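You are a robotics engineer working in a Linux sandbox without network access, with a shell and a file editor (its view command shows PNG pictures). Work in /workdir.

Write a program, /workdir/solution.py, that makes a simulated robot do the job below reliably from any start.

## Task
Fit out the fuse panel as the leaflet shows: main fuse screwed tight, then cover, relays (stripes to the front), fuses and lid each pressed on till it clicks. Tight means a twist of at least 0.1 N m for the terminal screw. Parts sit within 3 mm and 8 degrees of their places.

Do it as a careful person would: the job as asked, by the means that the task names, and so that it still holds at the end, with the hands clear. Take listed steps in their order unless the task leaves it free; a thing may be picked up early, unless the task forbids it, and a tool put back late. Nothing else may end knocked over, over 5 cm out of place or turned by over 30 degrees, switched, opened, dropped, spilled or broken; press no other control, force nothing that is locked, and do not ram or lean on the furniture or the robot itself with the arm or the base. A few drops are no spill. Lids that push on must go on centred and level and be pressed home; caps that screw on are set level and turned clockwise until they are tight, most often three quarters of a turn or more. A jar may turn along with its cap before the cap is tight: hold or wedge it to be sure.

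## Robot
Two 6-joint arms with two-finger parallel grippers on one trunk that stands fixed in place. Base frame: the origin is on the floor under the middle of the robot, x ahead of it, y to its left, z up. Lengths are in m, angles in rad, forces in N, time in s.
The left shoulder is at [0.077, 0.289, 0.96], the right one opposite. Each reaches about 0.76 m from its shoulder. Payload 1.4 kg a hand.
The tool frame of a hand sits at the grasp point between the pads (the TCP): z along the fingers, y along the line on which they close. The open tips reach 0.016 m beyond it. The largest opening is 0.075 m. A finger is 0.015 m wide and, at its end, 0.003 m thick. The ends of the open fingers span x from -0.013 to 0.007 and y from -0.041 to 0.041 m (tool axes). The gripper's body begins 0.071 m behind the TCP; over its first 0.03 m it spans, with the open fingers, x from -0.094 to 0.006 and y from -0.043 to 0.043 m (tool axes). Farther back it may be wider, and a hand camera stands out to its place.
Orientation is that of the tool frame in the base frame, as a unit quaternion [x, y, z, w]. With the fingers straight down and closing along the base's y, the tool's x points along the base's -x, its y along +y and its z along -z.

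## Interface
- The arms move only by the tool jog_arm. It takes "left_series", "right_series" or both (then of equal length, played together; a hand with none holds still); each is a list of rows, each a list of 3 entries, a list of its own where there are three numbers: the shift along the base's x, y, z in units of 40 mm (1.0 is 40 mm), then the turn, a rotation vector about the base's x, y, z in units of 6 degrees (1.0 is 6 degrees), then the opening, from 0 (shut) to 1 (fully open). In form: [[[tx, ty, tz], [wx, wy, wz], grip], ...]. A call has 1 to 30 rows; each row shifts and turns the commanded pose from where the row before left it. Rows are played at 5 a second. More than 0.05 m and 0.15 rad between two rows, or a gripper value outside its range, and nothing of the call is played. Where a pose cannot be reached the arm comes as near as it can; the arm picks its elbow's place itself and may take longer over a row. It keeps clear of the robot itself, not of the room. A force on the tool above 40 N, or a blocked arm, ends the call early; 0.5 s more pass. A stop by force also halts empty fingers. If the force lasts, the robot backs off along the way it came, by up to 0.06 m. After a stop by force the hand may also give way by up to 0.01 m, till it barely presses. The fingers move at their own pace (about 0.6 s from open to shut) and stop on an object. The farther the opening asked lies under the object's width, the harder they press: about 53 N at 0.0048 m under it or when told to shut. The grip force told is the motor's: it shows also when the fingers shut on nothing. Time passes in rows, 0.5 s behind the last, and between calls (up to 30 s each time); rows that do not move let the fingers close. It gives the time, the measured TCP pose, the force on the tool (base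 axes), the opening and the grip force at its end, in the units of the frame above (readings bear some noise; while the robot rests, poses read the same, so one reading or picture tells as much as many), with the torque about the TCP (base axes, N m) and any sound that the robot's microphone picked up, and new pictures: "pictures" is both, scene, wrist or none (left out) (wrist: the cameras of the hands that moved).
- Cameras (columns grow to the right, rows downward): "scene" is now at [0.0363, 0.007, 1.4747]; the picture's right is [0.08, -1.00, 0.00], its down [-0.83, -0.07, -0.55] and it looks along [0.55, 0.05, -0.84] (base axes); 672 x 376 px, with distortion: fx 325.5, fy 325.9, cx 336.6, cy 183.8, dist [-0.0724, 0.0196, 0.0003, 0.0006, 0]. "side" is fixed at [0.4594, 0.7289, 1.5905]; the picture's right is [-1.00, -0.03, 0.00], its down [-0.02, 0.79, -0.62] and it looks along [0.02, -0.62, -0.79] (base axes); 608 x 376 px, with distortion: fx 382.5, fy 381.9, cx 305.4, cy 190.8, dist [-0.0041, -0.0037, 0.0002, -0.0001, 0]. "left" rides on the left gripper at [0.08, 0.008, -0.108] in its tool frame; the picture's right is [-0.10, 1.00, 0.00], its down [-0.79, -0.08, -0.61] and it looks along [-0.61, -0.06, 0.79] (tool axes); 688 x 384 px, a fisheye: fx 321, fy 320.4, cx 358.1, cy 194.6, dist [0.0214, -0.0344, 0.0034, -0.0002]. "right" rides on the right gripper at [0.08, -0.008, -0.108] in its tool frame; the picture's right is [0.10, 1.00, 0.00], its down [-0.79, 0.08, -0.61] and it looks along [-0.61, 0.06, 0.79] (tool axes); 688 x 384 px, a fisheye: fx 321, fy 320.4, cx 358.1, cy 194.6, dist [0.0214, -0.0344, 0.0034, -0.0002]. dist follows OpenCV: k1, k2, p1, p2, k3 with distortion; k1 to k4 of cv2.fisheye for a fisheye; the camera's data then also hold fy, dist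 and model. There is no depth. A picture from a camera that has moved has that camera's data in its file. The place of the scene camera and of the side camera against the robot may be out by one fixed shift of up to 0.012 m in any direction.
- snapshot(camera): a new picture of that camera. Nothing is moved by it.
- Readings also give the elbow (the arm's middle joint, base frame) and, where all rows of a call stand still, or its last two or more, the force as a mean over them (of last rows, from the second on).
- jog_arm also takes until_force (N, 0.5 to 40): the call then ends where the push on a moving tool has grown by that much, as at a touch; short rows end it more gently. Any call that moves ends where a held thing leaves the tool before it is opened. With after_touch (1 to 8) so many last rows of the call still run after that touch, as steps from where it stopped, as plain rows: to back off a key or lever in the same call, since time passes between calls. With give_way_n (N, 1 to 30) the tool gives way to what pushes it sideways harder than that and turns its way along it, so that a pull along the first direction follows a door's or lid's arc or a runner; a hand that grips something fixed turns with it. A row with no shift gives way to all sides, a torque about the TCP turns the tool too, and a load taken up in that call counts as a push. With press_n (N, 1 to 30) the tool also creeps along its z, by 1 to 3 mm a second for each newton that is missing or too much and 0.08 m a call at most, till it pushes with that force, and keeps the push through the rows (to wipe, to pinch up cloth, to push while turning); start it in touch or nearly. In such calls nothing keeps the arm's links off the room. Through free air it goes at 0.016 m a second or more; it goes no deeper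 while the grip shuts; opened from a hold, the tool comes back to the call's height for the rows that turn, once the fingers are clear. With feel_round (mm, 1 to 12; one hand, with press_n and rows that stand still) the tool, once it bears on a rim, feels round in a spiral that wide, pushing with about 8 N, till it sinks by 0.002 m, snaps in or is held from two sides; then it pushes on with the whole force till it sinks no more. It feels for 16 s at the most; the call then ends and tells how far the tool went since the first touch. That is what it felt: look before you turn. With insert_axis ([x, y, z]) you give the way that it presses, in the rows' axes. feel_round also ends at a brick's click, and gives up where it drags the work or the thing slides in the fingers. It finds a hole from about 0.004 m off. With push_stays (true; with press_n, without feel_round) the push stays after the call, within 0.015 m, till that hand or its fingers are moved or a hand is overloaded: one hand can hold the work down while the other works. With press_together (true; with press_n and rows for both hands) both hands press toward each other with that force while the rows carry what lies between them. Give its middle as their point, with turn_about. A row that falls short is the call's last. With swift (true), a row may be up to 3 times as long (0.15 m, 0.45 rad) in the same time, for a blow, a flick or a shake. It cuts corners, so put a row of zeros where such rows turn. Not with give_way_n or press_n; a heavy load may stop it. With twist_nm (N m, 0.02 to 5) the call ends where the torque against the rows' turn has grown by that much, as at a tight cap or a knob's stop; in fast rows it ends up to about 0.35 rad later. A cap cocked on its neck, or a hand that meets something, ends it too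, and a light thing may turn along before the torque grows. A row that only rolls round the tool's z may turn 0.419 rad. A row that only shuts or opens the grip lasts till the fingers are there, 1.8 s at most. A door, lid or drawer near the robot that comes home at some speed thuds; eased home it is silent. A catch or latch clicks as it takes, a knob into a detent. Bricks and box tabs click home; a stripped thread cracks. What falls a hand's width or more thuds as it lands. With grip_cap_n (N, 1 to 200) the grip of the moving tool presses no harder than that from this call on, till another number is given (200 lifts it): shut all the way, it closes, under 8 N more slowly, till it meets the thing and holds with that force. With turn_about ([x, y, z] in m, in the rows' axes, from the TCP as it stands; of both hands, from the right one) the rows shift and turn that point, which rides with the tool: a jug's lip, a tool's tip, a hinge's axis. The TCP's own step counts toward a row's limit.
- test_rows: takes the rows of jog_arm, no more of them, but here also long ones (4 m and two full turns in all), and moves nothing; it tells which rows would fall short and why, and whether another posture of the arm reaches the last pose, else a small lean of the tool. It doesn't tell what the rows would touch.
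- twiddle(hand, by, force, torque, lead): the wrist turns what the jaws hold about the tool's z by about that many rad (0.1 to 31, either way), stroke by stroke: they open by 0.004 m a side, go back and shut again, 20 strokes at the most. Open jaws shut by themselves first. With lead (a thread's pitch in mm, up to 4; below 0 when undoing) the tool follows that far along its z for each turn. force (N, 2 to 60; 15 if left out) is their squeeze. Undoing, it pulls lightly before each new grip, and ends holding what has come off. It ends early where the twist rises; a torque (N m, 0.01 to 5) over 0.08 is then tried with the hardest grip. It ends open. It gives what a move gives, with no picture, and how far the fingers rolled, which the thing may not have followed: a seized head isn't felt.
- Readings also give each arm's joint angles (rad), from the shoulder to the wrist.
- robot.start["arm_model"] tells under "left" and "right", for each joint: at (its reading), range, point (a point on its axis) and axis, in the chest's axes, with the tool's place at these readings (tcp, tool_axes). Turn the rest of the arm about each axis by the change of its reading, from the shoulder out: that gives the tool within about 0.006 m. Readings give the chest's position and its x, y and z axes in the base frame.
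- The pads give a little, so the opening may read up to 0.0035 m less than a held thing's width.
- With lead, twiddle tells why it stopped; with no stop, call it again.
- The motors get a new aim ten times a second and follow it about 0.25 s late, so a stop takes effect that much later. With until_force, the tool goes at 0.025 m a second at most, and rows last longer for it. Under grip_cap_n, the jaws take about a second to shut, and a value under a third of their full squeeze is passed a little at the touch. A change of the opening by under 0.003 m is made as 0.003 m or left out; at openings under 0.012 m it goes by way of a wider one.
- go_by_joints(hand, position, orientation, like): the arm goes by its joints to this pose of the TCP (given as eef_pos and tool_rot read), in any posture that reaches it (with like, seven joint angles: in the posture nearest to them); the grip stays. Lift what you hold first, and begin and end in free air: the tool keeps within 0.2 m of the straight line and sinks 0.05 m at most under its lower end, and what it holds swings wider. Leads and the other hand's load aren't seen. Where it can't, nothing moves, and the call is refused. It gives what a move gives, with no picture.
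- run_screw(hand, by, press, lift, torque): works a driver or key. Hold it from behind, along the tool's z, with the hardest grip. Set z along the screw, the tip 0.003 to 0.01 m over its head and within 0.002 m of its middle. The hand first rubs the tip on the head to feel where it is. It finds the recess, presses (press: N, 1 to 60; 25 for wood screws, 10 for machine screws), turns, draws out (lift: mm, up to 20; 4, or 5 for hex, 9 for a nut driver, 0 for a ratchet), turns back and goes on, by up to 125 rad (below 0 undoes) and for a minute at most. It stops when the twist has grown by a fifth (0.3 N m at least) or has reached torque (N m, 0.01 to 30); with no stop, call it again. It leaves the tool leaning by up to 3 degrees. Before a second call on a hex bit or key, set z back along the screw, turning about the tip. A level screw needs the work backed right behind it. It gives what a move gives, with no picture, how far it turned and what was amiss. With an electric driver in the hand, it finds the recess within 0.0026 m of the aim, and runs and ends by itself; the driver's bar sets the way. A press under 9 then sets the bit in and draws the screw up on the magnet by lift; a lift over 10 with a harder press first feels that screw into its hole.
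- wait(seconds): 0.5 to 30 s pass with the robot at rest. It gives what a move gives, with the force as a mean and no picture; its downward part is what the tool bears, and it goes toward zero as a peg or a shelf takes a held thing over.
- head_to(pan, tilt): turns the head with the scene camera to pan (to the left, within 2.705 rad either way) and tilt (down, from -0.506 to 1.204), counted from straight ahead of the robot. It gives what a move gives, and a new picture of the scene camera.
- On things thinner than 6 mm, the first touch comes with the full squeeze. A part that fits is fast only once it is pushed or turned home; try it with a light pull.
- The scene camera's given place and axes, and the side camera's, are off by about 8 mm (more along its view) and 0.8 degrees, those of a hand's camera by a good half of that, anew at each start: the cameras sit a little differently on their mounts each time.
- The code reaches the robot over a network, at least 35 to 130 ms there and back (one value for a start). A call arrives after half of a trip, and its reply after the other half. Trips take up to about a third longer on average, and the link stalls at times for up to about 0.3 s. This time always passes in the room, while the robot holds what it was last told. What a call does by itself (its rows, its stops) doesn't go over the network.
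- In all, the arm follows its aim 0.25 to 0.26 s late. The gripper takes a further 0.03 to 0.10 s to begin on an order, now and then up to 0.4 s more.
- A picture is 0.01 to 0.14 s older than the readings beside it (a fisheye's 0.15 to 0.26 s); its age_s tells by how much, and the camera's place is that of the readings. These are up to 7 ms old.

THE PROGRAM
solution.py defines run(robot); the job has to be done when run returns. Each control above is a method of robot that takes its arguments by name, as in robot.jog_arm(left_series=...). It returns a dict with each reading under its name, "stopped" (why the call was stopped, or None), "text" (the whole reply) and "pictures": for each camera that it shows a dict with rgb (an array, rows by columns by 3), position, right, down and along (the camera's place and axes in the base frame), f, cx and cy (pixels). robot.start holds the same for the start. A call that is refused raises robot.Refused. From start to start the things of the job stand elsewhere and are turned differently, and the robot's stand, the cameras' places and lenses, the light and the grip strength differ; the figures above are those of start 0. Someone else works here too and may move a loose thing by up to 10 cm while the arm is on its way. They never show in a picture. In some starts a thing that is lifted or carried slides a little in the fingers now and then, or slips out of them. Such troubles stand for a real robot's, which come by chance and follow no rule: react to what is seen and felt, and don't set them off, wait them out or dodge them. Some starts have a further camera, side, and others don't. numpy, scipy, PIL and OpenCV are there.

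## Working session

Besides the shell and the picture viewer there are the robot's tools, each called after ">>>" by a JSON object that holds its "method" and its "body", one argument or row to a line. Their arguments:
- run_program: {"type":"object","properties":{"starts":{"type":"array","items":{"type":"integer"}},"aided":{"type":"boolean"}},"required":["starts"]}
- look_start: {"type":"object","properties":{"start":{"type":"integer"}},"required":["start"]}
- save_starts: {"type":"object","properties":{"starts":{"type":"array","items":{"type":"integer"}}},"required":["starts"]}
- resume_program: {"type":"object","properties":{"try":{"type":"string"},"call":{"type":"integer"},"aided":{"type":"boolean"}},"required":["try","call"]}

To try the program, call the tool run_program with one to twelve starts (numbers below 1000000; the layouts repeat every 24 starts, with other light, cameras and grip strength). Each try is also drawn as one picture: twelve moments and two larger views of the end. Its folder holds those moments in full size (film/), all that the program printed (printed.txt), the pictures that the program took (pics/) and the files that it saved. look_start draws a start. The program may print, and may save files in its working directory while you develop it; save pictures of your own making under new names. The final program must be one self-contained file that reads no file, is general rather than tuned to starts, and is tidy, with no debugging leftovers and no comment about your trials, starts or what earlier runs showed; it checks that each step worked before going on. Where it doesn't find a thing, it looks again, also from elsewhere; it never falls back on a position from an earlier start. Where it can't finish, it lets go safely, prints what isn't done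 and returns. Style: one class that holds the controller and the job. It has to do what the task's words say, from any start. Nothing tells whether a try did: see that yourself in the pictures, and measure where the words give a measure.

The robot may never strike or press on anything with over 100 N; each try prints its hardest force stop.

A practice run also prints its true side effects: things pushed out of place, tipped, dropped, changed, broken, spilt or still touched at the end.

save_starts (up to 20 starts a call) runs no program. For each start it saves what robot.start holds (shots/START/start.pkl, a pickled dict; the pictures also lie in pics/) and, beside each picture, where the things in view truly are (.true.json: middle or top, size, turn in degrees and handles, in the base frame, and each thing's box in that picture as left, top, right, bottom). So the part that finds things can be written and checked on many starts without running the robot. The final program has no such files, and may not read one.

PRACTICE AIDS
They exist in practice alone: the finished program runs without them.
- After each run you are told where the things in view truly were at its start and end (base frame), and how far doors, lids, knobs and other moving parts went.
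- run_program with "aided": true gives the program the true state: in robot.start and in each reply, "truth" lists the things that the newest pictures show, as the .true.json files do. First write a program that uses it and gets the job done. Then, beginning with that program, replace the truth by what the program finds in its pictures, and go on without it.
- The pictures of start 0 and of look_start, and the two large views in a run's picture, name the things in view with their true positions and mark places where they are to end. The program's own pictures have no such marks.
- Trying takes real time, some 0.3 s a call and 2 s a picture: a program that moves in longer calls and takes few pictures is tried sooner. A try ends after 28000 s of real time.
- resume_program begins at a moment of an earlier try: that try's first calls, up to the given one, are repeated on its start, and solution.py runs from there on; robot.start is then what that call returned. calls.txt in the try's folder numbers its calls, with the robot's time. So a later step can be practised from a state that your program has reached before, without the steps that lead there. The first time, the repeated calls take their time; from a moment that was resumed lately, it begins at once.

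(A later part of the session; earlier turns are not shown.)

```bash
cd /workdir; ls; wc -l dev/*.py; cat dev/job.py
```

```text
brief.sh
dev
last.sh
pics
runs
shots
solution.py
start0
tight.sh
tmp
    52 dev/arm.py
   525 dev/core.py
   298 dev/ctl.py
    42 dev/est.py
    64 dev/hook.py
     5 dev/io_.py
   691 dev/job.py
    70 dev/kin.py
    30 dev/main_dev.py
    57 dev/measure.py
    88 dev/models.py
    33 dev/viz.py
  1955 total
from ctl import *

CORNER = np.array([6, 0, 17.3]) * MM


def sizes(sides, **millimetres):
    return SimpleNamespace(sides=sides, **{key: value * MM for key, value in millimetres.items()})


# For each kind of part: from how many sides it can be taken, its width there, its top and foot, how deep the fingers
# take it, and the heights over its seat at which it first hovers and at which it sticks if amiss.
KINDS = {
    "main": sizes(2, width=18.6, top=10.5, foot=-3.8, depth=9, hover=25, entry=2.7),
    "screw": sizes(24, width=11.0, top=4.5, foot=-11.5, depth=5, hover=25, entry=6),
    "driver": sizes(4, width=33.8, top=95, foot=0, depth=35, hover=50, entry=32),
    "cover": sizes(2, width=28.8, top=29.3, foot=0, depth=15, hover=38, entry=17),
    "relay": sizes(4, width=27.5, top=26, foot=-11, depth=14, hover=32, entry=11),
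    "fuse": sizes(2, width=8.7, top=21.8, foot=-12.5, depth=13, hover=32, entry=12.5),
    "lid": sizes(2, width=69.4, top=63.9, foot=0, depth=13, hover=48, entry=8.4),
}

# The places on the panel, as the leaflet shows them.
POSTS = [flat(x * MM, -113 * MM, 15.3 * MM) for x in (25.4, -25.4)]
RELAY_PLACES = [("blue", 24, -24), ("white", 24, -70), ("white", -24, -24), ("brown", -24, -70)]
FUSE_PLACES = [("green", 24, 112), ("yellow", 24, 81), ("red", 24, 50), ("orange", 24, 19),
               ("blue", -24, 112), ("orange", -24, 81), ("yellow", -24, 50), ("green", -24, 19)]
THREAD, HEAD, STROKE, TIGHT = 5.7 * MM, 4.5 * MM, 98 * DEG, 0.27


def kind(name):
    return KINDS[name.split()[0]]


def both_ways(x, y, z):
    return [flat(x * MM, y * MM, z * MM, yaw) for yaw in (0, np.pi)]


def colour_of(part):
    return part.spots[0][0]


def pinch(floor, ahead, heading, tilt):
    """The tool pose at which the fingers' lowest corner is at the height floor and so far ahead of the z axis."""
    tool = leaning((0, 0, 0), 0, tilt)
    return flat(yaw=heading) @ frame(np.array([ahead, 0, floor]) - carry(tool, CORNER)) @ tool


def grasp_of(name, heading, tilt, depth):
    size = kind(name)
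    if name == "driver":
        return leaning((0, 0, 73 * MM), heading, tilt)
    ahead = -2 * MM if size is KINDS["screw"] else depth / 2 * np.tan(tilt) - 6 * MM / np.cos(tilt)
    return pinch(size.top - depth, ahead, heading, tilt)


def heading_of(tool):
    return np.arctan2(-tool[0, 1], tool[1, 1])


def cramp(margin):
    return 3 * max(0.45 - margin, 0)


def eased(start, end, count):
    share = np.arange(1, count + 1) / count
    return start + (end - start) * (share / 2 + (1 - np.cos(np.pi * share)) / 4)


class Job(Base):
    strokes = 45

    # ------------------------------------------------------------ finding the parts
    def fit_part(self, view, name, doubt, reaches=NARROW, start=None):
        prior = self.pose(name)
        blockers = [planes for other, thing in self.things.items() if other not in (name, "leaflet")
                    for planes in solids_of(thing.model, self.pose(other), 0.3 * MM)]
        fit = fit_edges(view, self.things[name].model, prior, doubt, blockers, start, reaches)
        change = gap(np.eye(4), inverse(prior) @ fit.pose)
        self.note("fit", name, fit.match, fit.count, change[:3] / MM, change[3:] / DEG)
        self.shown(view, self.things[name].model, fit.pose, blockers)
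        return fit

    def loose_on(self, root):
        return [name for name in ("driver", "main fuse") if self.things[name].on == root and not self.things[name].found]

    def use(self, hand):
        """Takes the other hand out of the way, and gets to know this one."""
        self.park("left" if hand == "right" else "right")
        if hand not in self.learnt:
            self.learn_arm(hand)

    def overlook(self, root):
        """Finds a thing that stands on the table, and what it carries, with the nearer hand's camera."""
        place = self.pose(root)[:3, 3] * (1, 1, 0) + (0, 0, TABLE + 0.125)
        hand = min(SIDE, key=lambda hand: np.linalg.norm(place - arm_base(hand)))
        self.use(hand)
        away = (place - arm_base(hand)) * (1, 1, 0)
        for swing, rise in ((0, 0), (20, 0.03), (-20, -0.005)):
            poses = (leaning(place + (0, 0, rise) - back * away, np.arctan2(away[1], away[0]) + swing * DEG, tilt * DEG)
                     for back in np.arange(0.03, 0.4, 0.04) for tilt in (10, 15, 20, 25, 30))
            self.travel(hand, next(pose for pose in poses if self.reachable(hand, pose) > 0.15), look=True)
            view = self.wrist_view(hand)
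            if self.locate(view, root, self.loose_on(root), span=0.05):
                for name in self.loose_on(root):
                    self.fit_loose(view, name)
                if root.endswith("rack"):
                    self.read_rack(view, root)
                self.things[root].found = True
                return
        raise Trouble(f"the {root} is not where it was seen")

    def read_rack(self, view, rack):
        """Tells the parts in a rack apart by their colours, and finds on which side a relay has its stripe."""
        parts = [thing for thing in self.things.values() if thing.on == rack]
        models = [thing.model for thing in parts]

        def shows(thing, corners, yaw=0.0):
            points = [point for _, point, _ in painted(None, corners, (5, 5, 1), inset=0)]
            return sample(view.rgb, project(view, carry(self.pose(thing.name) @ flat(yaw=yaw), points))[None])[0]

        tops = [shows(thing, box(18, 5, (kind(thing.name).top / MM,) * 2)) for thing in parts]
        fits = np.array([[likeness(view, colour_of(part), top).mean() for part in models] for top in tops])
        self.note("colours", np.diag(fits), fits.max(1))
        for row, column in zip(*linear_sum_assignment(fits + 0.2 * np.eye(len(parts)), maximize=True)):
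            parts[row].model = models[column]
        for thing in parts if rack == "relay rack" else ():
            light = [shows(thing, box((-10.5, -8.7), 12, (26, 26)), side * np.pi / 2).mean() for side in range(4)]
            self.note("stripe", thing.name, np.array(light))
            thing.at = thing.at @ flat(yaw=np.argmin(np.multiply(light, (0.7, 1, 1, 1))) * np.pi / 2)

    def fit_loose(self, view, name):
        """Finds how the driver stands in its hole, or the main fuse lies on its rests."""
        pose = self.pose(name)
        if name == "driver":
            over = lever(carry(pose, (0, 0, 0.02)), pose[:3, 3])
            doubt = over @ spread(np.array([1.5, 1.5, 1]), np.array([1.5, 1.5, 30])) @ over.T
            starts = [pose @ flat(yaw=yaw * DEG) for yaw in (0, 30, -30)]
        else:
            doubt = spread(np.array([3, 2, 0.7]), np.array([0.5, 2, 4]), pose[:3, :3])
            starts = [pose]
        fit = max((self.fit_part(view, name, doubt, start=start) for start in starts), key=lambda fit: fit.match)
        if fit.match > 0.35:
            self.attach(name, self.things[name].on, fit.pose)

    def sight(self, hand, name, learn=True, span=0.02):
        """Makes sure of where a thing is, from close by. A picture that surprises is taken again: the arm may have shaken."""
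        root = self.root(name)
        loose = self.loose_on(root)
        for within in (4.5 * MM, np.inf, np.inf):
            if within > 1:
                self.play(hand, [], 2, look=True)
            view = self.wrist_view(hand)
            if self.locate(view, root, loose, span, learn, within):
                if name in loose and name != "driver":
                    self.fit_loose(view, name)
                return view
        self.things[root].found = False
        raise Trouble(f"the {root} does not show where it should")

    def check_grip(self, hand):
        thing = self.held(hand)
        if self.opening(hand) < kind(thing.name).width - 5 * MM:
            self.attach(thing.name, None)
            thing.lost = True
            raise Trouble(f"the {thing.name} has left the fingers")

    def check_hold(self, hand):
        """Finds from the hand's picture how the held thing now sits in the fingers."""
        self.check_grip(hand)
        thing, tool = self.held(hand), self.tool(hand)
        if len(thing.model.marks):
            pose, axes, view = self.pose(thing.name), turn((0, 0, heading_of(tool))), self.wrist_view(hand)
            over = lever(carry(tool, (0, 0, 0.008 * (thing.name != "driver"))), pose[:3, 3])
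            skew, pivot = {"lid": (1.5, 2.5), "driver": (0.4, 2.5)}.get(thing.name, (0.2, 0.2))
            fit = self.fit_part(view, thing.name, over @ spread(np.array([0.3, 0.4, 0.8]), np.array([skew, pivot, skew]), axes) @ over.T)
            slid = self.fit_part(view, thing.name, over @ spread(np.array([2.5, 0.8, 3]), np.array([2 * skew, 6, 2 * skew]), axes) @ over.T,
                                 WIDE)
            change = gap(fit.pose, slid.pose)
            if slid.count > 1.2 * fit.count and (np.linalg.norm(change[:3]) > 2.5 * MM or np.linalg.norm(change[3:]) > 4 * DEG):
                self.note("SLID", change[:3] / MM, change[3:] / DEG)
                fit = slid
            if fit.match > 0.4:
                self.attach(thing.name, hand, fit.pose)

    # ------------------------------------------------------------ choosing a grasp
    def grasps(self, name, pose, tilts=range(0, 61, 5), skews=(0,), backs=(0,)):
        """The grasps of a thing at pose that an arm can reach, the best first. Taken askew, the main fuse is held
        from corner to corner, while the cover turns as the fingers shut. A grasp may also lie nearer to the thing's end."""
        size, options = kind(name), []
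        for hand, side, tilt, skew, back in itertools.product(SIDE, range(size.sides), np.array(tilts) * DEG, np.array(skews) * DEG, backs):
            spot = flat(yaw=side * 2 * np.pi / size.sides) @ flat(-back)
            depth = 9 * MM if skew else size.depth
            grasp, hold = (spot @ grasp_of(name, share * skew, tilt, depth) for share in (1, 0.25))
            across = (size.width + (depth * np.tan(tilt) + 12 * MM * np.cos(tilt)) * abs(np.sin(skew))) / np.cos(skew)
            least = size.width
            if skew and name == "main fuse":
                grasp = hold = spot @ pinch(size.top - 12 * MM, MM, skew, tilt)
                across = least = size.width * np.cos(skew) + 27.8 * MM * abs(np.sin(skew))
            if joint_margin(hand, pose @ grasp) > -0.3 and across < 70 * MM:
                margin = min(self.reachable(hand, raised(pose @ grasp, lift)) for lift in (0, 0.04))
                if margin > 0.04:
                    options.append(SimpleNamespace(
                        hand=hand, grasp=grasp, hold=hold, tilt=tilt, skew=skew, margin=margin, widths=(least - 5 * MM, across + 2.5 * MM),
                        opening=min(across + 11 * MM, FULL_OPENING), cost=cramp(margin) + abs(tilt - 15 * DEG) + 2 * abs(skew) + 10 * back))
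        return sorted(options, key=lambda option: option.cost)

    def roomy(self, option, tool, boxes):
        return self.clearance(option.hand, [tool], option.opening, boxes) > 0.3 * MM

    def plan(self, name, pose, seats, grasps=None):
        """The best grasp with which a hand can take the thing from pose to one of the seats, or None."""
        best, boxes = None, self.obstacles([name])
        for option in self.grasps(name, pose) if grasps is None else grasps:
            if best and option.cost > best.cost:
                break
            if self.roomy(option, pose @ option.grasp, boxes):
                for seat in seats:
                    if joint_margin(option.hand, seat @ option.hold) > -0.3:
                        margin = min(self.reachable(option.hand, raised(seat @ option.hold, lift)) for lift in (0, 0.04))
                        cost = option.cost + cramp(margin)
                        if margin > 0.04 and (best is None or cost < best.cost) and self.roomy(option, seat @ option.hold, boxes):
                            best = SimpleNamespace(**{**vars(option), "cost": cost}, seat=seat)
        return best

    def stopovers(self, name):
        """Lists of poses, a list for each place at which the thing could be set down to be taken anew."""
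        if kind(name).foot < -5 * MM:
            return [[self.pose(name) @ flat(yaw=yaw * DEG) for yaw in (90, 180, 270)]] if name.startswith("relay") else []
        return self.free_spots(name)

    def free_spots(self, name):
        panel = self.pose("panel")
        spots = np.array([(panel[0, 3] + x, panel[1, 3] + y, TABLE) for x in np.arange(-0.16, 0.15, 0.02) for y in np.arange(-0.5, 0.51, 0.02)])
        columns = [(pose, corners + [[0, 0, -1], [0, 0, 1]]) for pose, corners in self.obstacles([name, "leaflet"])]
        room = distances(spots + (0, 0, 0.2), columns) - np.linalg.norm(box_points(self.things[name].model)[:, :2], axis=1).max()
        base = min((arm_base(hand) for hand in SIDE), key=lambda base: np.linalg.norm(base - self.pose(name)[:3, 3]))
        away = (spots - base)[:, :2]
        cost = np.linalg.norm(spots - self.pose(name)[:3, 3], axis=1) + 2 * np.abs(np.hypot(*away.T) - 0.5) - 3 * np.minimum(room, 0.04)
        return [[flat(*spots[k, :2], TABLE - kind(name).foot, np.arctan2(*away[k, ::-1]) + yaw * DEG) for yaw in (-25, 0, 25, 155, 180, 205)]
                for k in np.argsort(cost) if room[k] > 0.012][:60:3]

    def plan_stopover(self, name, seats):
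        """A plan that sets the thing down, nearer or turned, so that it can go on from there to a seat."""
        pose, boxes, plans = self.pose(name), self.obstacles([name]), []
        rough = {"cover": (range(-50, 51, 10), (0, 11 * MM, 22 * MM)), "main fuse": ((0, 45, -45, 56, -56, 67, -67), (0,))}
        grasps = self.grasps(name, pose, range(21, 64, 3), *rough[name]) if name in rough else self.grasps(name, pose)
        grasps = list(itertools.islice((option for option in grasps if self.roomy(option, pose @ option.grasp, boxes)), 8))
        for poses in self.stopovers(name):
            for stopover in poses:
                first = self.plan(name, pose, [stopover], grasps)
                second = first and self.plan(name, stopover, seats)
                if second:
                    plans.append((first.cost + second.cost, first))
            if len(plans) > 8:
                break
        return min(plans, key=lambda plan: plan[0])[1] if plans else None

    # ------------------------------------------------------------ taking, setting down and pressing
    def pick(self, name, plan):
        hand, size = plan.hand, kind(name)
        self.note("pick", name, hand, "tilt", plan.tilt / DEG, "heading", heading_of(self.pose(name) @ plan.grasp) / DEG, "margin", plan.margin)
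        self.use(hand)
        self.grip[hand] = plan.opening / FULL_OPENING
< truncated lines 288-455 >
... seat)[2] > size.entry - 1.4 * MM:
            raise Trouble(f"the {name} is not in its place")
        self.release(hand, "panel", place)
        if not self.clicked:
            self.press_with_tips(hand, name)
        if not self.clicked:
            raise Trouble(f"the {name} did not click")
        self.things[name].fast = True

    # ------------------------------------------------------------ the main fuse and its screws
    def lay_main_fuse(self):
        hand, seat = self.fetch("main fuse", both_ways(0, -113, 14.3))
        self.release(hand, "panel", self.enter(hand, "panel", seat), look=True)
        view = self.sight(hand, "panel")
        self.fit_part(view, "main fuse", spread(np.array([2, 2, 1.5]), np.array([3, 3, 3])))

    def start_screw(self, name, post):
        hand, seat = self.fetch(name, [raised(post, THREAD) @ flat(yaw=yaw * DEG) for yaw in range(0, 360, 15)])
        place = self.enter(hand, "panel", seat)
        self.play(hand, [self.holding(hand, raised(place, height * MM)) for height in (1, -1)])
        boxes, at = self.obstacles(), self.things[name].at
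        turned = list(itertools.takewhile(
            lambda pose: self.reachable(hand, pose @ inverse(at)) > 0.05 and self.clearance(hand, [pose @ inverse(at)], 0.016, boxes) > 0,
            (place @ flat(yaw=-yaw * DEG) for yaw in range(8, 57, 8))))
        self.note("start turn", len(turned) * 8)
        self.play(hand, [self.holding(hand, raised(pose, -1.5 * MM)) for pose in turned], 1)
        self.height(hand, place)
        self.release(hand, "panel", place, look=True)
        self.sight(hand, "panel")
        self.seen_rise(hand, post)

    def stroke_room(self, hand, at, post):
        """The lowest and highest yaw of the driver, held as at says, that the arm reaches over a post."""
        axis, boxes = self.pose("panel") @ raised(post, HEAD), self.obstacles(["driver"])
        away = axis[:3, 3] - arm_base(hand)
        middle = np.arctan2(away[1], away[0]) - heading_of(axis @ inverse(at))

        def free(yaw):
            tool = axis @ flat(yaw=yaw) @ inverse(at)
            return self.reachable(hand, raised(tool, 0.005)) > 0.07 and self.clearance(hand, [tool], 0.034, boxes) > 0

        return [middle + sign * 4 * DEG * len(list(itertools.takewhile(free, middle + sign * np.arange(4, 65, 4) * DEG))) for sign in (-1, 1)]

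    def fetch_driver(self):
        driver = self.things["driver"]
        for _ in range(4):
            if driver.on in SIDE:
                return driver.on
            if driver.lost:
                break
            if not self.things["stand"].found:
                self.overlook("stand")
            pose, options = self.pose("driver"), []
            for option in self.grasps("driver", pose, range(30, 71, 5)):
                if self.clearance(option.hand, [pose @ option.grasp], option.opening, self.obstacles(["driver"])) > 0:
                    sweep = min(np.ptp(self.stroke_room(option.hand, inverse(option.grasp), post)) for post in POSTS)
                    options.append((4 * min(sweep, 104 * DEG) + min(sweep, 120 * DEG) / 2 + min(option.margin, 0.4) / 2 - option.tilt, option))
            if options:
                self.pick("driver", max(options, key=lambda option: option[0])[1])
        raise Trouble("no grasp takes the screwdriver")

    def twist(self, hand):
        """The torque with which the screw resists the driver."""
        force = self.now.get(f"{hand}_mean force", self.now[f"{hand}_contact_force"])
        return self.now[f"{hand}_ft_torque"][2] + np.cross(self.tool(hand)[:3, 3] - self.pose("driver")[:3, 3], force)[2]

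    def seen_rise(self, hand, post):
        """How far a screw stands up from the copper tab on its post, by how much of the tab it hides; None if none shows."""
        view, tab = self.wrist_view(hand), self.pose("panel") @ post
        spots = np.mgrid[-7:7.1:0.5, -7.5:7.6:0.5, :1].reshape(3, -1).T * MM
        pixels = project(view, carry(tab, spots))
        solids = solids_of(self.assembly("panel", ["screw 0", "screw 1"]), self.pose("panel"), 0.1 * MM)
        shown = in_picture(view, pixels) & ~hidden(view.pose[:3, 3], carry(tab, spots), solids)
        if shown.sum() < 300:
            return None
        red, _, blue = ((sample(view.rgb, pixels[None, shown])[0] + 4) / table_colour(view)).T
        copper = np.clip((red - blue) / (red + blue), -0.1, 0.25)
        slope = carry(inverse(tab), view.pose[:3, 3]) - spots[shown]
        slope, spots = slope[:, :2] / slope[:, 2:], spots[shown, :2] / MM

        def covers(low, high, radius):
            height = np.clip(-(spots * slope).sum(1) / (slope ** 2).sum(1), low, high)
            return np.clip(radius - np.linalg.norm(spots + height[:, None] * slope, axis=1) + 0.5, 0, 1)

        # Blur and shade make the screw look somewhat taller and its travel shorter than they are.
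        rises = np.arange(-1, 10, 0.2)
        fits = [np.corrcoef(-copper, np.max([covers(rise + 2, rise + 4, 5.2), covers(rise, rise + 2, 4), covers(0, rise, 2.7)], 0))[0, 1]
                for rise in rises]
        self.note("rise", rises[np.argmax(fits)], max(fits), self.screw_truth())
        return (rises[np.argmax(fits)] - 1.1) / 0.78 * MM if max(fits) > 0.75 else None

    def feel_tip(self, hand, root, spot):
        """Sets the driver's tip on a level spot of root: the camera tells in what direction the tip lies, the touch how far off."""
        place, pose = self.pose(root) @ spot, self.pose("driver")
        over = [self.holding(hand, raised(pose, max(place[2, 3] + 7 * MM - pose[2, 3], 0))), self.holding(hand, raised(place, 7 * MM))]
        down = [self.holding(hand, raised(place, height * MM), force) for height, force in ((4, 0), (1, 0), (-1, 2), (-2, 4))]
        self.play(hand, over + down, look=True)
        view = self.sight(hand, root, learn=False)
        pose, before = self.pose("driver"), self.things["driver"].at
        ray = pose[:3, 3] - view.pose[:3, 3]
        self.attach("driver", hand, frame(ray / ray[2] * (place[2, 3] - pose[2, 3])) @ pose)
        fit = self.fit_part(view, "driver", spread(np.array([2, 1, 0.1]), np.array([0.7, 4, 0.7]), turn((0, 0, heading_of(self.tool(hand))))), WIDE)
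        self.attach("driver", hand, fit.pose if fit.match > 0.4 else pose)
        self.note("FELT", (self.things["driver"].at - before)[:3, 3] / MM, "dz", (place[2, 3] - pose[2, 3]) / MM, "tcp", inverse(self.things["driver"].at)[:3, 3] / MM,
                  "tilt", np.arccos(-self.things["driver"].at[2, 2]) / DEG, "F", np.array(self.now[f"{hand}_contact_force"]))
        self.play(hand, over[::-1])

    def stray(self, hand):
        """By how much the held thing truly lies off the place where the hand's aim should have put it."""
        thing = self.held(hand)
        self.sight(hand, "panel", learn=False)
        self.check_hold(hand)
        return gap(true_tool(hand, self.aim[hand], self.errors[hand]) @ thing.at, self.pose(thing.name))

    def tighten(self, name, post):
        """Runs a screw down in quarter turns: the leaning hand swings round it, lifts the tip and swings back."""
        hand, driver = self.fetch_driver(), self.things["driver"]
        low, high = self.stroke_room(hand, driver.at, post)
        last, middle, first = yaws = (low + high) / 2 + np.array([-0.5, 0, 0.5]) * STROKE
        rise = (inverse(post) @ self.things[name].at)[2, 3]
        self.note("strokes", (high - low) / DEG, "from", heading_of(flat(yaw=first) @ inverse(self.things["driver"].at)) / DEG)

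        def tip(yaw, height, force=0.0):
            stray = np.array([np.interp(yaw, yaws, column) for column in strays.T])
            spot = self.pose("panel") @ raised(post, rise + HEAD + height * MM) @ flat(yaw=yaw)
            return self.holding(hand, self.local[hand] @ nudged(spot, -stray), force)

        def back(yaw):
            return [tip(y, 4.5) for y in (yaw, *eased(yaw, first, 7))] + [tip(first, 3), tip(first, 1.5)]

        self.line_up(hand, "panel", raised(post, rise + HEAD) @ flat(yaw=first), (0.018, 0.008))
        self.trim(hand, 0.5)
        strays = np.tile(self.stray(hand), (3, 1))
        fuse_top, felt, rises = flat(0, -113 * MM, 24.8 * MM, first), np.zeros(3), []
        for k in (1, 0):
            self.play(hand, [tip(yaw, 5) for yaw in eased(yaws[k + 1], yaws[k], 6)], look=True)
            with contextlib.suppress(Trouble):
                strays[:k + 1] = self.stray(hand)
        idle = [self.twist(hand)]
        self.play(hand, back(last), look=True, swift=True)
        while len(rises) < 12 or rises[-12] - rise > 0.8 * MM:
            stroke = len(rises)
            if stroke == self.strokes:
                break
            rises.append(rise)
            for attempt in range(3):
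                error = self.stray(hand) - strays[2]
                self.note("hover", stroke, error[:3] / MM, "tilt", np.arccos(-self.things["driver"].at[2, 2]) / DEG, self.screw_truth())
                strays[2] += 0.6 * error
                if np.linalg.norm(driver.at[:3, 3] - felt) > 2 * MM or len(rises) % 9 == attempt == 0:
                    self.feel_tip(hand, "panel", fuse_top)
                    felt = driver.at[:3, 3]
                elif np.linalg.norm(error[:2]) < 2 * MM and abs(error[2]) < 2.5 * MM:
                    break
                self.play(hand, back(first - 15 * DEG)[::3], look=True, swift=True)
            seen = self.seen_rise(hand, post)
            rise = rise if seen is None else np.clip(0.7 * rise + 0.3 * seen, 0, THREAD + MM)
            path = np.linspace(first - 2 * DEG, last, 17)[1:] if rise < 1.1 * MM else eased(first - 2 * DEG, last, 9)
            turning = [tip(first - 1 * DEG, -1), tip(first - 2 * DEG, -2.5, 3)] + [tip(yaw, -2.5, 7.5) for yaw in path]
            stopped = self.play(hand, turning, swift=True, twist_nm=0.15)
            self.check_grip(hand)
            yaw = middle + wrap(yaw_of(inverse(self.pose("panel")) @ self.pose("driver")) - middle) if stopped else last
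            self.note("turned", (first - yaw) / DEG, "twist", self.twist(hand), self.height(hand, self.pose("panel") @ raised(post, HEAD + rise)) / MM)
            for _ in range(14 if stopped else 0):
                if self.twist(hand) - np.median(idle) < TIGHT and yaw > last - 4 * DEG:
                    yaw -= 2.5 * DEG
                    self.play(hand, [tip(yaw, -2.5, 8)], 2)
                    self.note("twist", self.twist(hand), self.height(hand, self.pose("panel") @ raised(post, HEAD)), self.screw_truth())
            twist, rise = self.twist(hand) - np.median(idle), max(rise - 0.23 * MM, 0)
            idle.append(self.twist(hand))
            yaw += (2.5 + 4 * max(twist, 0)) * DEG
            if twist >= TIGHT and rise < 1.5 * MM:
                self.play(hand, [tip(yaw, height) for height in (-2.5, -2.5, 1, 6, 12, 18)])
                self.note("lifted", self.screw_truth())
                self.things[name].at = post
                return
            self.things[name].at = raised(post, rise)
            self.play(hand, [tip(yaw, -1)] * (2 if twist > 0.1 else 0) + back(yaw), look=True, swift=True)
        raise Trouble(f"the {name} does not get tight")

    # ------------------------------------------------------------ the job
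    def get_ready(self):
        self.survey()
        for hand in SIDE:
            self.find_mount(hand)

    def put_driver_back(self):
        driver = self.things["driver"]
        if driver.on != "stand":
            hand = self.fetch_driver()
            self.set_down(hand, "stand", flat(0, 0, 6 * MM, yaw_of(driver.home[1])))

    def next_of(self, word, colour):
        return next(name for name, thing in self.things.items()
                    if name.startswith(word + " ") and name[-1].isdigit() and colour_of(thing.model) == colour and not thing.fast)

    def click_next(self, word, colour, seats):
        self.click_in(self.next_of(word, colour), seats)

    def steps(self):
        yield "finding the parts", self.get_ready
        yield "laying the main fuse", self.lay_main_fuse
        for k in (0, 1):
            yield f"starting screw {k}", partial(self.start_screw, f"screw {k}", POSTS[k])
        for k in (0, 1, 0):
            yield f"tightening screw {k}", partial(self.tighten, f"screw {k}", POSTS[k])
        yield "putting the screwdriver back", self.put_driver_back
        yield "the cover", partial(self.click_in, "cover", both_ways(0, -113, 0))
        for colour, x, y in RELAY_PLACES:
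            yield f"a {colour} relay", partial(self.click_next, "relay", colour, both_ways(x, y, 0)[:1])
        for colour, x, y in FUSE_PLACES:
            yield f"a {colour} fuse", partial(self.click_next, "fuse", colour, both_ways(x, y, 0))
        yield "the lid", partial(self.click_in, "lid", both_ways(0, 0, -8.4))

    def recover(self, afresh):
        """Lifts the hands into free air and looks the table over again. Afresh, a held thing is put back first."""
        for hand in SIDE:
            tool, thing = self.tool(hand), self.held(hand)
            if tool[2, 3] < TABLE + 0.12:
                self.move(hand, raised(tool, 0.035), 8 * MM, trim=1)
            if thing:
                self.check_grip(hand)
                if afresh or thing.home[0] and not self.things[thing.home[0]].found:
                    self.survey()
                if afresh:
                    self.set_down(hand, *thing.home)
        if not any(map(self.held, SIDE)):
            self.survey()

    def attempt(self, label, step):
        for count in range(5):
            try:
                if count:
                    self.recover(count == 2)
                step()
                return True
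            except (Trouble, self.robot.Refused) as trouble:
                print(f"{label}: {trouble}")
                self.note("TROUBLE", label, trouble)
        return False

    def let_go(self, hand):
        """Puts what the hand holds back where it came from, or else on a free spot of the table."""
        thing = self.held(hand)
        spots = (pose for poses in self.free_spots(thing.name) for pose in poses if self.reachable(hand, pose @ inverse(thing.at)) > 0.05)
        for place in [thing.home] + [(None, pose) for pose in itertools.islice(spots, 2)]:
            with contextlib.suppress(Trouble, self.robot.Refused):
                if self.held(hand):
                    self.move(hand, raised(self.tool(hand), 0.03), 8 * MM, trim=1)
                    self.set_down(hand, *place)

    def run(self):
        steps = list(self.steps())
        while steps and self.attempt(*steps[0]):
            del steps[0]
        for hand in filter(self.held, SIDE):
            self.let_go(hand)
        for hand in SIDE:
            with contextlib.suppress(Trouble, self.robot.Refused):
                self.park(hand)
        print("Not done: " + ", ".join(label for label, _ in steps) if steps else "The fuse panel is fitted out.")
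```

```bash
cd /workdir; cat dev/ctl.py; cat dev/main_dev.py
```

```text
from models import *

CAMERA_MOUNT = {"right": frame((0.0800, -0.0077, -0.1070), turn((-0.534, -0.484, 1.4157))),
                "left": frame((0.0800, 0.0078, -0.1060), turn((-0.496, -0.547, 1.6020)))}
JITTER = spread(0.8, 0.17)
FUSE_RACK = (("orange", "green", "orange", "yellow"), ("yellow", "blue", "green", "red"))
RELAY_RACK = (("white", "blue"), ("white", "brown"))


class Trouble(Exception):
    pass


class Base:
    def __init__(self, robot):
        self.robot = robot
        self.now = robot.start
        self.grip = {hand: 1.0 for hand in SIDE}
        self.aim = {hand: self.reading(hand) for hand in SIDE}
        self.sag = {hand: np.zeros(6) for hand in SIDE}
        self.errors = {hand: ARM_GUESS.copy() for hand in SIDE}
        self.doubt = {hand: np.diag(ARM_DOUBT ** 2) for hand in SIDE}
        self.local = {hand: np.eye(4) for hand in SIDE}
        self.mount = dict(CAMERA_MOUNT)
        self.clicked = False
        self.learnt = set()
        self.things = {}
        self.add("panel", panel_model(), at=flat(z=PLATE))
        for name, part in (("fuse rack", rack_model(159.3)), ("relay rack", rack_model(119.6)), ("tray", tray_model()),
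                           ("cover", cover_model()), ("lid", lid_model()), ("stand", stand_model()),
                           ("leaflet", leaflet_model())):
            self.add(name, part, at=flat(z=TABLE))
        self.add("driver", driver_model(), "stand", flat(0, 0, 6.5 * MM))
        self.add("main fuse", main_fuse_model(), "tray", flat(0, 0, 20 * MM))
        for k, x in enumerate((22, -22)):
            self.add(f"screw {k}", screw_model(), "tray", flat(x * MM, -58 * MM, 23.5 * MM))
        for r, row in enumerate(FUSE_RACK):
            for c, colour in enumerate(row):
                self.add(f"fuse {r}{c}", fuse_model(colour), "fuse rack", flat(0.024 - 0.048 * r, 0.054 - 0.036 * c, 0.026))
        for r, row in enumerate(RELAY_RACK):
            for c, colour in enumerate(row):
                self.add(f"relay {r}{c}", relay_model(colour), "relay rack", flat(0.026 - 0.052 * r, 0.03 - 0.06 * c, 0.026, c * (2 * r - 1) * np.pi / 2))

    def note(self, *words):
        pass

    # ------------------------------------------------------------ what is where
    def add(self, name, part, on=None, at=None):
        self.things[name] = SimpleNamespace(name=name, model=part, on=on, at=at, surveyed=None, found=False, fast=False, lost=False, home=None)

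    def pose(self, name):
        if name is None or name in SIDE:
            return np.eye(4) if name is None else self.tool(name)
        return self.pose(self.things[name].on) @ self.things[name].at

    def root(self, name):
        on = self.things[name].on
        return name if on is None or on in SIDE else self.root(on)

    def attach(self, name, on, pose=None):
        thing = self.things[name]
        thing.on, thing.at = on, inverse(self.pose(on)) @ (self.pose(name) if pose is None else pose)

    def assembly(self, name, without=()):
        return joined((np.eye(4), self.things[name].model), *[(thing.at, self.assembly(thing.name, without))
                      for thing in self.things.values() if thing.on == name and thing.name not in without])

    def held(self, hand):
        return next((thing for thing in self.things.values() if thing.on == hand), None)

    def obstacles(self, without=()):
        return [(self.pose(name) @ inner, corners) for name, thing in self.things.items()
                if thing.on not in SIDE and name not in without for inner, corners in thing.model.bulk]

    # ------------------------------------------------------------ the arms
    def reading(self, hand):
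        return frame(self.now[f"{hand}_eef_pos"], Rotation.from_quat(self.now[f"{hand}_tool_rot"]).as_matrix())

    def opening(self, hand):
        return self.now[f"{hand}_opening"]

    def tool(self, hand):
        return self.local[hand] @ true_tool(hand, self.reading(hand), self.errors[hand])

    def as_read(self, hand, goal, rounds=3):
        """What the arm reads when its tool is truly at goal."""
        goal = read = inverse(self.local[hand]) @ goal
        for _ in range(rounds):
            read = nudged(read, gap(true_tool(hand, read, self.errors[hand]), goal))
        return read

    def play(self, hand, poses, still=0, look=False, **options):
        """Takes the hand's aim through poses (as read), one a row where a row can go that far."""
        path, pace = [self.aim[hand]], 3 if options.get("swift") else 1
        for pose in poses:
            path += straight(path[-1], pose, 0.048 * pace, 0.145 * pace)
        steps = [gap(a, b) for a, b in zip(path, path[1:])] + [np.zeros(6)] * max(still, look)
        rows = [[(step[:3] / 0.04).tolist(), (step[3:] / (6 * DEG)).tolist(), self.grip[hand]] for step in steps]
        self.aim[hand] = path[-1]
        while rows:
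            batch, rows = rows[:30], rows[30:]
            pictures = {"pictures": "wrist"} if look and not rows else {}
            self.now = self.robot.jog_arm(**{f"{hand}_series": batch}, **options, **pictures)
            self.clicked |= "snap" in self.now["text"] or "click" in self.now["text"]
            if self.now["stopped"]:
                self.aim[hand] = nudged(self.reading(hand), self.sag[hand])
                break
        return self.now["stopped"]

    def trim(self, hand, share):
        """Takes up a share of the gap that sag and friction leave between the aim and the arm."""
        change = share * gap(self.aim[hand], self.reading(hand))
        self.aim[hand], self.sag[hand] = nudged(self.aim[hand], change), self.sag[hand] + change

    def set_opening(self, hand, opening):
        self.grip[hand] = float(opening / FULL_OPENING)
        self.play(hand, [], 1)

    def move(self, hand, goal, step=0.02, trim=0.6, **options):
        self.trim(hand, trim)
        return self.play(hand, straight(self.aim[hand], self.as_read(hand, goal), step), **options)

    def miss(self, hand, goal, point=(0, 0, 0.016)):
        return gap(self.tool(hand) @ frame(point), goal @ frame(point))

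    def clearance(self, hand, tools, opening, boxes, load=None):
        points, room = hand_points(opening)
        if load is not None:
            extra = carry(load.at, box_points(load.model))
            points, room = np.vstack([points, extra]), np.r_[room, np.zeros(len(extra))]
        return min((distances(carry(tool, points), boxes) - room).min() for tool in tools)

    def travel(self, hand, goal, look=False):
        """Goes to goal over the top of whatever is in the way."""
        self.trim(hand, 0.7)
        start, end, boxes = self.aim[hand], self.as_read(hand, goal), self.obstacles()
        best = None
        for lift in (0, 0.015, 0.03, 0.05, 0.075, 0.1, 0.13):
            height = min(start[2, 3], end[2, 3]) + lift
            up, down = (raised(pose, max(height - pose[2, 3], 0)) for pose in (start, end))
            across = swept(hand, up, down)
            truly = [true_tool(hand, pose, self.errors[hand]) for pose in across]
            tools = [pose for a, b in zip(truly, truly[1:]) for pose in straight(a, b, 0.012)] or truly
            room = self.clearance(hand, tools, max(self.opening(hand), self.grip[hand] * FULL_OPENING), boxes, self.held(hand))
            if best is None or room > best[0]:
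                best = room, (straight(start, up) if height > start[2, 3] else []) + across + (straight(down, end) if height > end[2, 3] else [])
            if room > 0.02:
                break
        self.note("travel room", best[0] / MM, "lift", lift)
        path = [start]
        for pose in best[1]:
            path += straight(path[-1], arm_chain(hand, within_limits(hand, pose))[0], 0.045, 0.14)
        if self.play(hand, path[1:], look=look):
            if self.held(hand):
                self.play(hand, [], 3)
            raise Trouble(f"the {hand} arm was stopped on its way: {self.now['stopped']}")

    def park(self, hand):
        goal = leaning((0.25, -0.47 * SIDE[hand], 0.97))
        if np.linalg.norm(gap(self.tool(hand), goal)[:3]) > 0.05:
            self.travel(hand, goal)

    # ------------------------------------------------------------ seeing
    def wrist_view(self, hand):
        if hand not in (self.now.get("pictures") or ()):
            self.play(hand, [], look=True)
        view = make_view(self.now["pictures"][hand])
        view.hand, view.read, view.opening = hand, self.reading(hand), self.opening(hand)
        self.aim_view(view, self.tool(hand))
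        hulls = hand_hulls(view.opening)
        view.shade = np.zeros(view.rgb.shape[:2], np.float32)
        for hull in hulls:
            self.shade(view, carry(self.tool(hand), hull))
        return view

    def aim_view(self, view, tool):
        view.pose = tool @ self.mount[view.hand]
        view.blockers = [hull_solid(carry(tool, hull), 0.8 * MM) for hull in hand_hulls(view.opening)]

    def shade(self, view, points):
        middles = (points[:, None] + points[None]).reshape(-1, 3) / 2
        cv2.fillConvexPoly(view.shade, cv2.convexHull(np.round(project(view, middles)).astype(np.int32)), 1.0)

    def find_mount(self, hand):
        """Finds where the hand's camera truly sits, from the outline of the fingers in its pictures."""
        tool, doubt, found = np.eye(4), spread(6, 0.5), 0
        for opening in (0.075, 0.04, 0.02, 0.06, 0.03):
            self.grip[hand] = opening / FULL_OPENING
            self.play(hand, [], 2, look=True)
            view = self.wrist_view(hand)
            view.pose, view.blockers = CAMERA_MOUNT[hand], []
            shifts = [(0, 0, 0)] if found else [(0, 0, 0), *(np.vstack([np.eye(3), -np.eye(3)]) * 7 * MM)]
            fits = [fit_edges(view, finger_model(view.opening), tool, doubt, start=frame(shift) @ tool,
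                              reaches=(4, 3, 2, 2) if found else (14, 10, 7, 5, 3, 2, 2)) for shift in shifts]
            fit = max(fits, key=lambda fit: fit.match)
            self.note("mount", hand, fit.match, gap(np.eye(4), fit.pose) / MM)
            if fit.match > 0.65:
                tool, doubt, found = fit.pose, np.linalg.inv(np.linalg.inv(doubt) + fit.information), found + 1
            if found == 2:
                self.mount[hand] = inverse(tool) @ CAMERA_MOUNT[hand]
                return
        raise Trouble(f"the {hand} camera does not show the fingers")

    def survey(self):
        """Finds roughly, with the scene camera, the things that stand on the table."""
        for hand in SIDE:
            self.park(hand)
        self.now = self.robot.head_to(pan=0.0, tilt=0.95)
        view = make_view(self.now["pictures"]["scene"])
        view.shade = np.zeros(view.rgb.shape[:2], np.float32)
        for name in ("panel", "leaflet", "stand", "fuse rack", "relay rack", "tray", "cover", "lid"):
            thing, part = self.things[name], self.assembly(name)
            if thing.on is None and (thing.surveyed is None or name not in ("panel", "leaflet")):
                yaws = np.arange(-30, 31, 2) if name in ("panel", "leaflet") else np.arange(-90, 90, 6)
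                around, span = flat(0.58, 0, thing.at[2, 3]), np.array([0.33, 0.56])
                if thing.surveyed is not None:
                    around, span = thing.at, 0.14
                pose, score = search(view, part, around, span, yaws * DEG, 3 * MM)
                self.note("survey", name, pose[:2, 3], yaw_of(pose) / DEG, score)
                if thing.surveyed is None or np.linalg.norm(gap(thing.surveyed, pose)[:2]) > 0.008:
                    thing.at, thing.surveyed, thing.found = pose, pose, False
            for inner, corners in part.bulk:
                self.shade(view, carry(self.pose(name) @ inner, np.array(np.meshgrid(*corners.T)).reshape(3, -1).T))

    def blockers(self, without):
        return [planes for name, thing in self.things.items() if name not in without and self.root(name) not in without
                and name not in ("leaflet",) for planes in solids_of(thing.model, self.pose(name), -0.5 * MM)]

    def locate(self, view, name, without=(), span=0.02, learn=True, within=np.inf):
        """Fits a thing that stands on the table to a hand's picture, and learns from it how the arm errs."""
        hand, thing, part = view.hand, self.things[name], self.assembly(name, without)
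        errors, before = self.errors[hand], self.local[hand]
        self.local[hand] = np.eye(4)
        tool = true_tool(hand, view.read, errors)
        self.aim_view(view, tool)
        slopes = np.array([gap(tool, true_tool(hand, view.read, errors + 1e-6 * row)) / 1e-6 for row in np.eye(len(errors))]).T
        blockers = self.blockers([name]) + [planes for other in without for planes in solids_of(self.things[other].model, self.pose(other), -1 * MM)]

        def starts():
            yield thing.at, NARROW
            yield thing.at, WIDE
            yaws = yaw_of(thing.at) + (np.arange(-6, 7, 2) if name == "panel" else np.arange(-45, 46, 5)) * DEG
            for height in (0, -0.012, 0.012) if name == "panel" else (0,):
                yield search(view, self.assembly(name), raised(thing.at, height), span, yaws, 2 * MM)[0], WIDE

        best = None
        for start, reaches in starts():
            prior = thing.at if name == "panel" else start
            over = lever(tool[:3, 3], prior[:3, 3])
            doubt = over @ (slopes @ self.doubt[hand] @ slopes.T + JITTER) @ over.T
            if name != "panel":
                doubt += spread(np.array([6, 6, 0.2]), np.array([0.1, 0.1, 4]))
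            fit = fit_edges(view, part, prior, doubt, blockers, start, reaches)
            if best is None or fit.count * fit.match > best[0].count * best[0].match:
                best = fit, prior, over, doubt
            if fit.match > (0.62 if span < 0.04 else 0.75) and fit.count > 60:
                break
        fit, prior, over, doubt = best
        self.note("locate", name, fit.match, fit.count, gap(thing.at, fit.pose)[:3] / MM, gap(thing.at, fit.pose)[3:] / DEG)
        self.shown(view, part, fit.pose, blockers)
        shift = np.linalg.norm(carry(fit.pose @ inverse(thing.at), tool[:3, 3]) - tool[:3, 3])
        self.note("   shift", shift / MM)
        if fit.match < (0.52 if name == "panel" else 0.44) or fit.count < 30 or shift > within:
            self.local[hand] = before
            self.aim_view(view, self.tool(hand))
            return False
        gain = learn * self.doubt[hand] @ (over @ slopes).T @ np.linalg.inv(doubt)
        self.errors[hand] = errors - gain @ gap(prior, fit.pose)
        self.doubt[hand] = self.doubt[hand] - gain @ (doubt - np.linalg.inv(np.linalg.inv(doubt) + fit.information)) @ gain.T
        seen = true_tool(hand, view.read, self.errors[hand]) @ inverse(tool) @ fit.pose
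        if name != "panel":
            thing.at = flat(seen[0, 3], seen[1, 3], thing.at[2, 3], yaw_of(seen))
        self.local[hand] = thing.at @ inverse(seen)
        self.aim_view(view, self.tool(hand))
        return True

    def shown(self, view, part, pose, blockers=()):
        pass

    def reachable(self, hand, goal):
        return joint_margin(hand, self.as_read(hand, goal, 1))

    def learn_arm(self, hand):
        """Looks at the panel from a few sides."""
        panel, side, learnt = self.pose("panel"), SIDE[hand], 0
        for x, y, z, heading, tilt in ((-30, 20, 140, 10, 10), (-10, 40, 90, 45, 25), (-10, 60, 70, -25, 30), (0, 20, 60, 20, 45),
                                       (-60, 0, 170, 0, 15), (-40, 80, 110, 30, 20), (-20, 0, 100, 0, 30)):
            place = carry(panel, np.array([x, -side * y, z]) * MM)
            goal = next((pose for pose in (leaning(place, side * heading * DEG, (tilt + more) * DEG) for more in range(0, 40, 5))
                         if self.reachable(hand, pose) > 0.1), None)
            if goal is None:
                continue
            self.travel(hand, goal, look=True)
            learnt += self.locate(self.wrist_view(hand), "panel", span=0.05 if learnt < 2 else 0.02)
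            if learnt == 4:
                self.learnt.add(hand)
                return
        raise Trouble(f"the {hand} camera does not find the panel")
import sys; sys.path.insert(0,'/workdir/dev')
from job import *
from hook import *
RESUME=None; ORDER=None
STROKES=45; MAXREC=6
class X(Debug,Job):
    def recover(s,afresh):
        s.count=getattr(s,'count',0)+1
        if s.count>MAXREC: raise SystemError('too many troubles')
        super().recover(afresh)
    strokes=STROKES
    def tighten(s,name,post):
        try: super().tighten(name,post)
        except Trouble as e:
            if STROKES>20 or 'not get tight' not in str(e): raise
    def steps(s):
        all=list(enumerate(super().steps()))
        return [((k,label),f) for k,(label,f) in ([all[k] for k in ORDER] if ORDER else all[s.first:]) if STROKES>20 or k not in (6,)]
    def attempt(s,label,f):
        s.step=label[0]; s.note('=====',*label,s.now['t'],'cpu',time.process_time())
        if s.step: s.checkpoint(f's{s.step}')
        ok=super().attempt(label[1],f)
        if not ok: s.note('FAILED',label); s.tell(''); raise SystemError('failed')
        return ok
def run(robot):
    s=X(robot); s.begin(robot); s.first=0
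    if RESUME: s.resume(*RESUME); s.first=s.step
    try: s.run()
    except Exception: s.note(traceback.format_exc())
    s.checkpoint('end')
```

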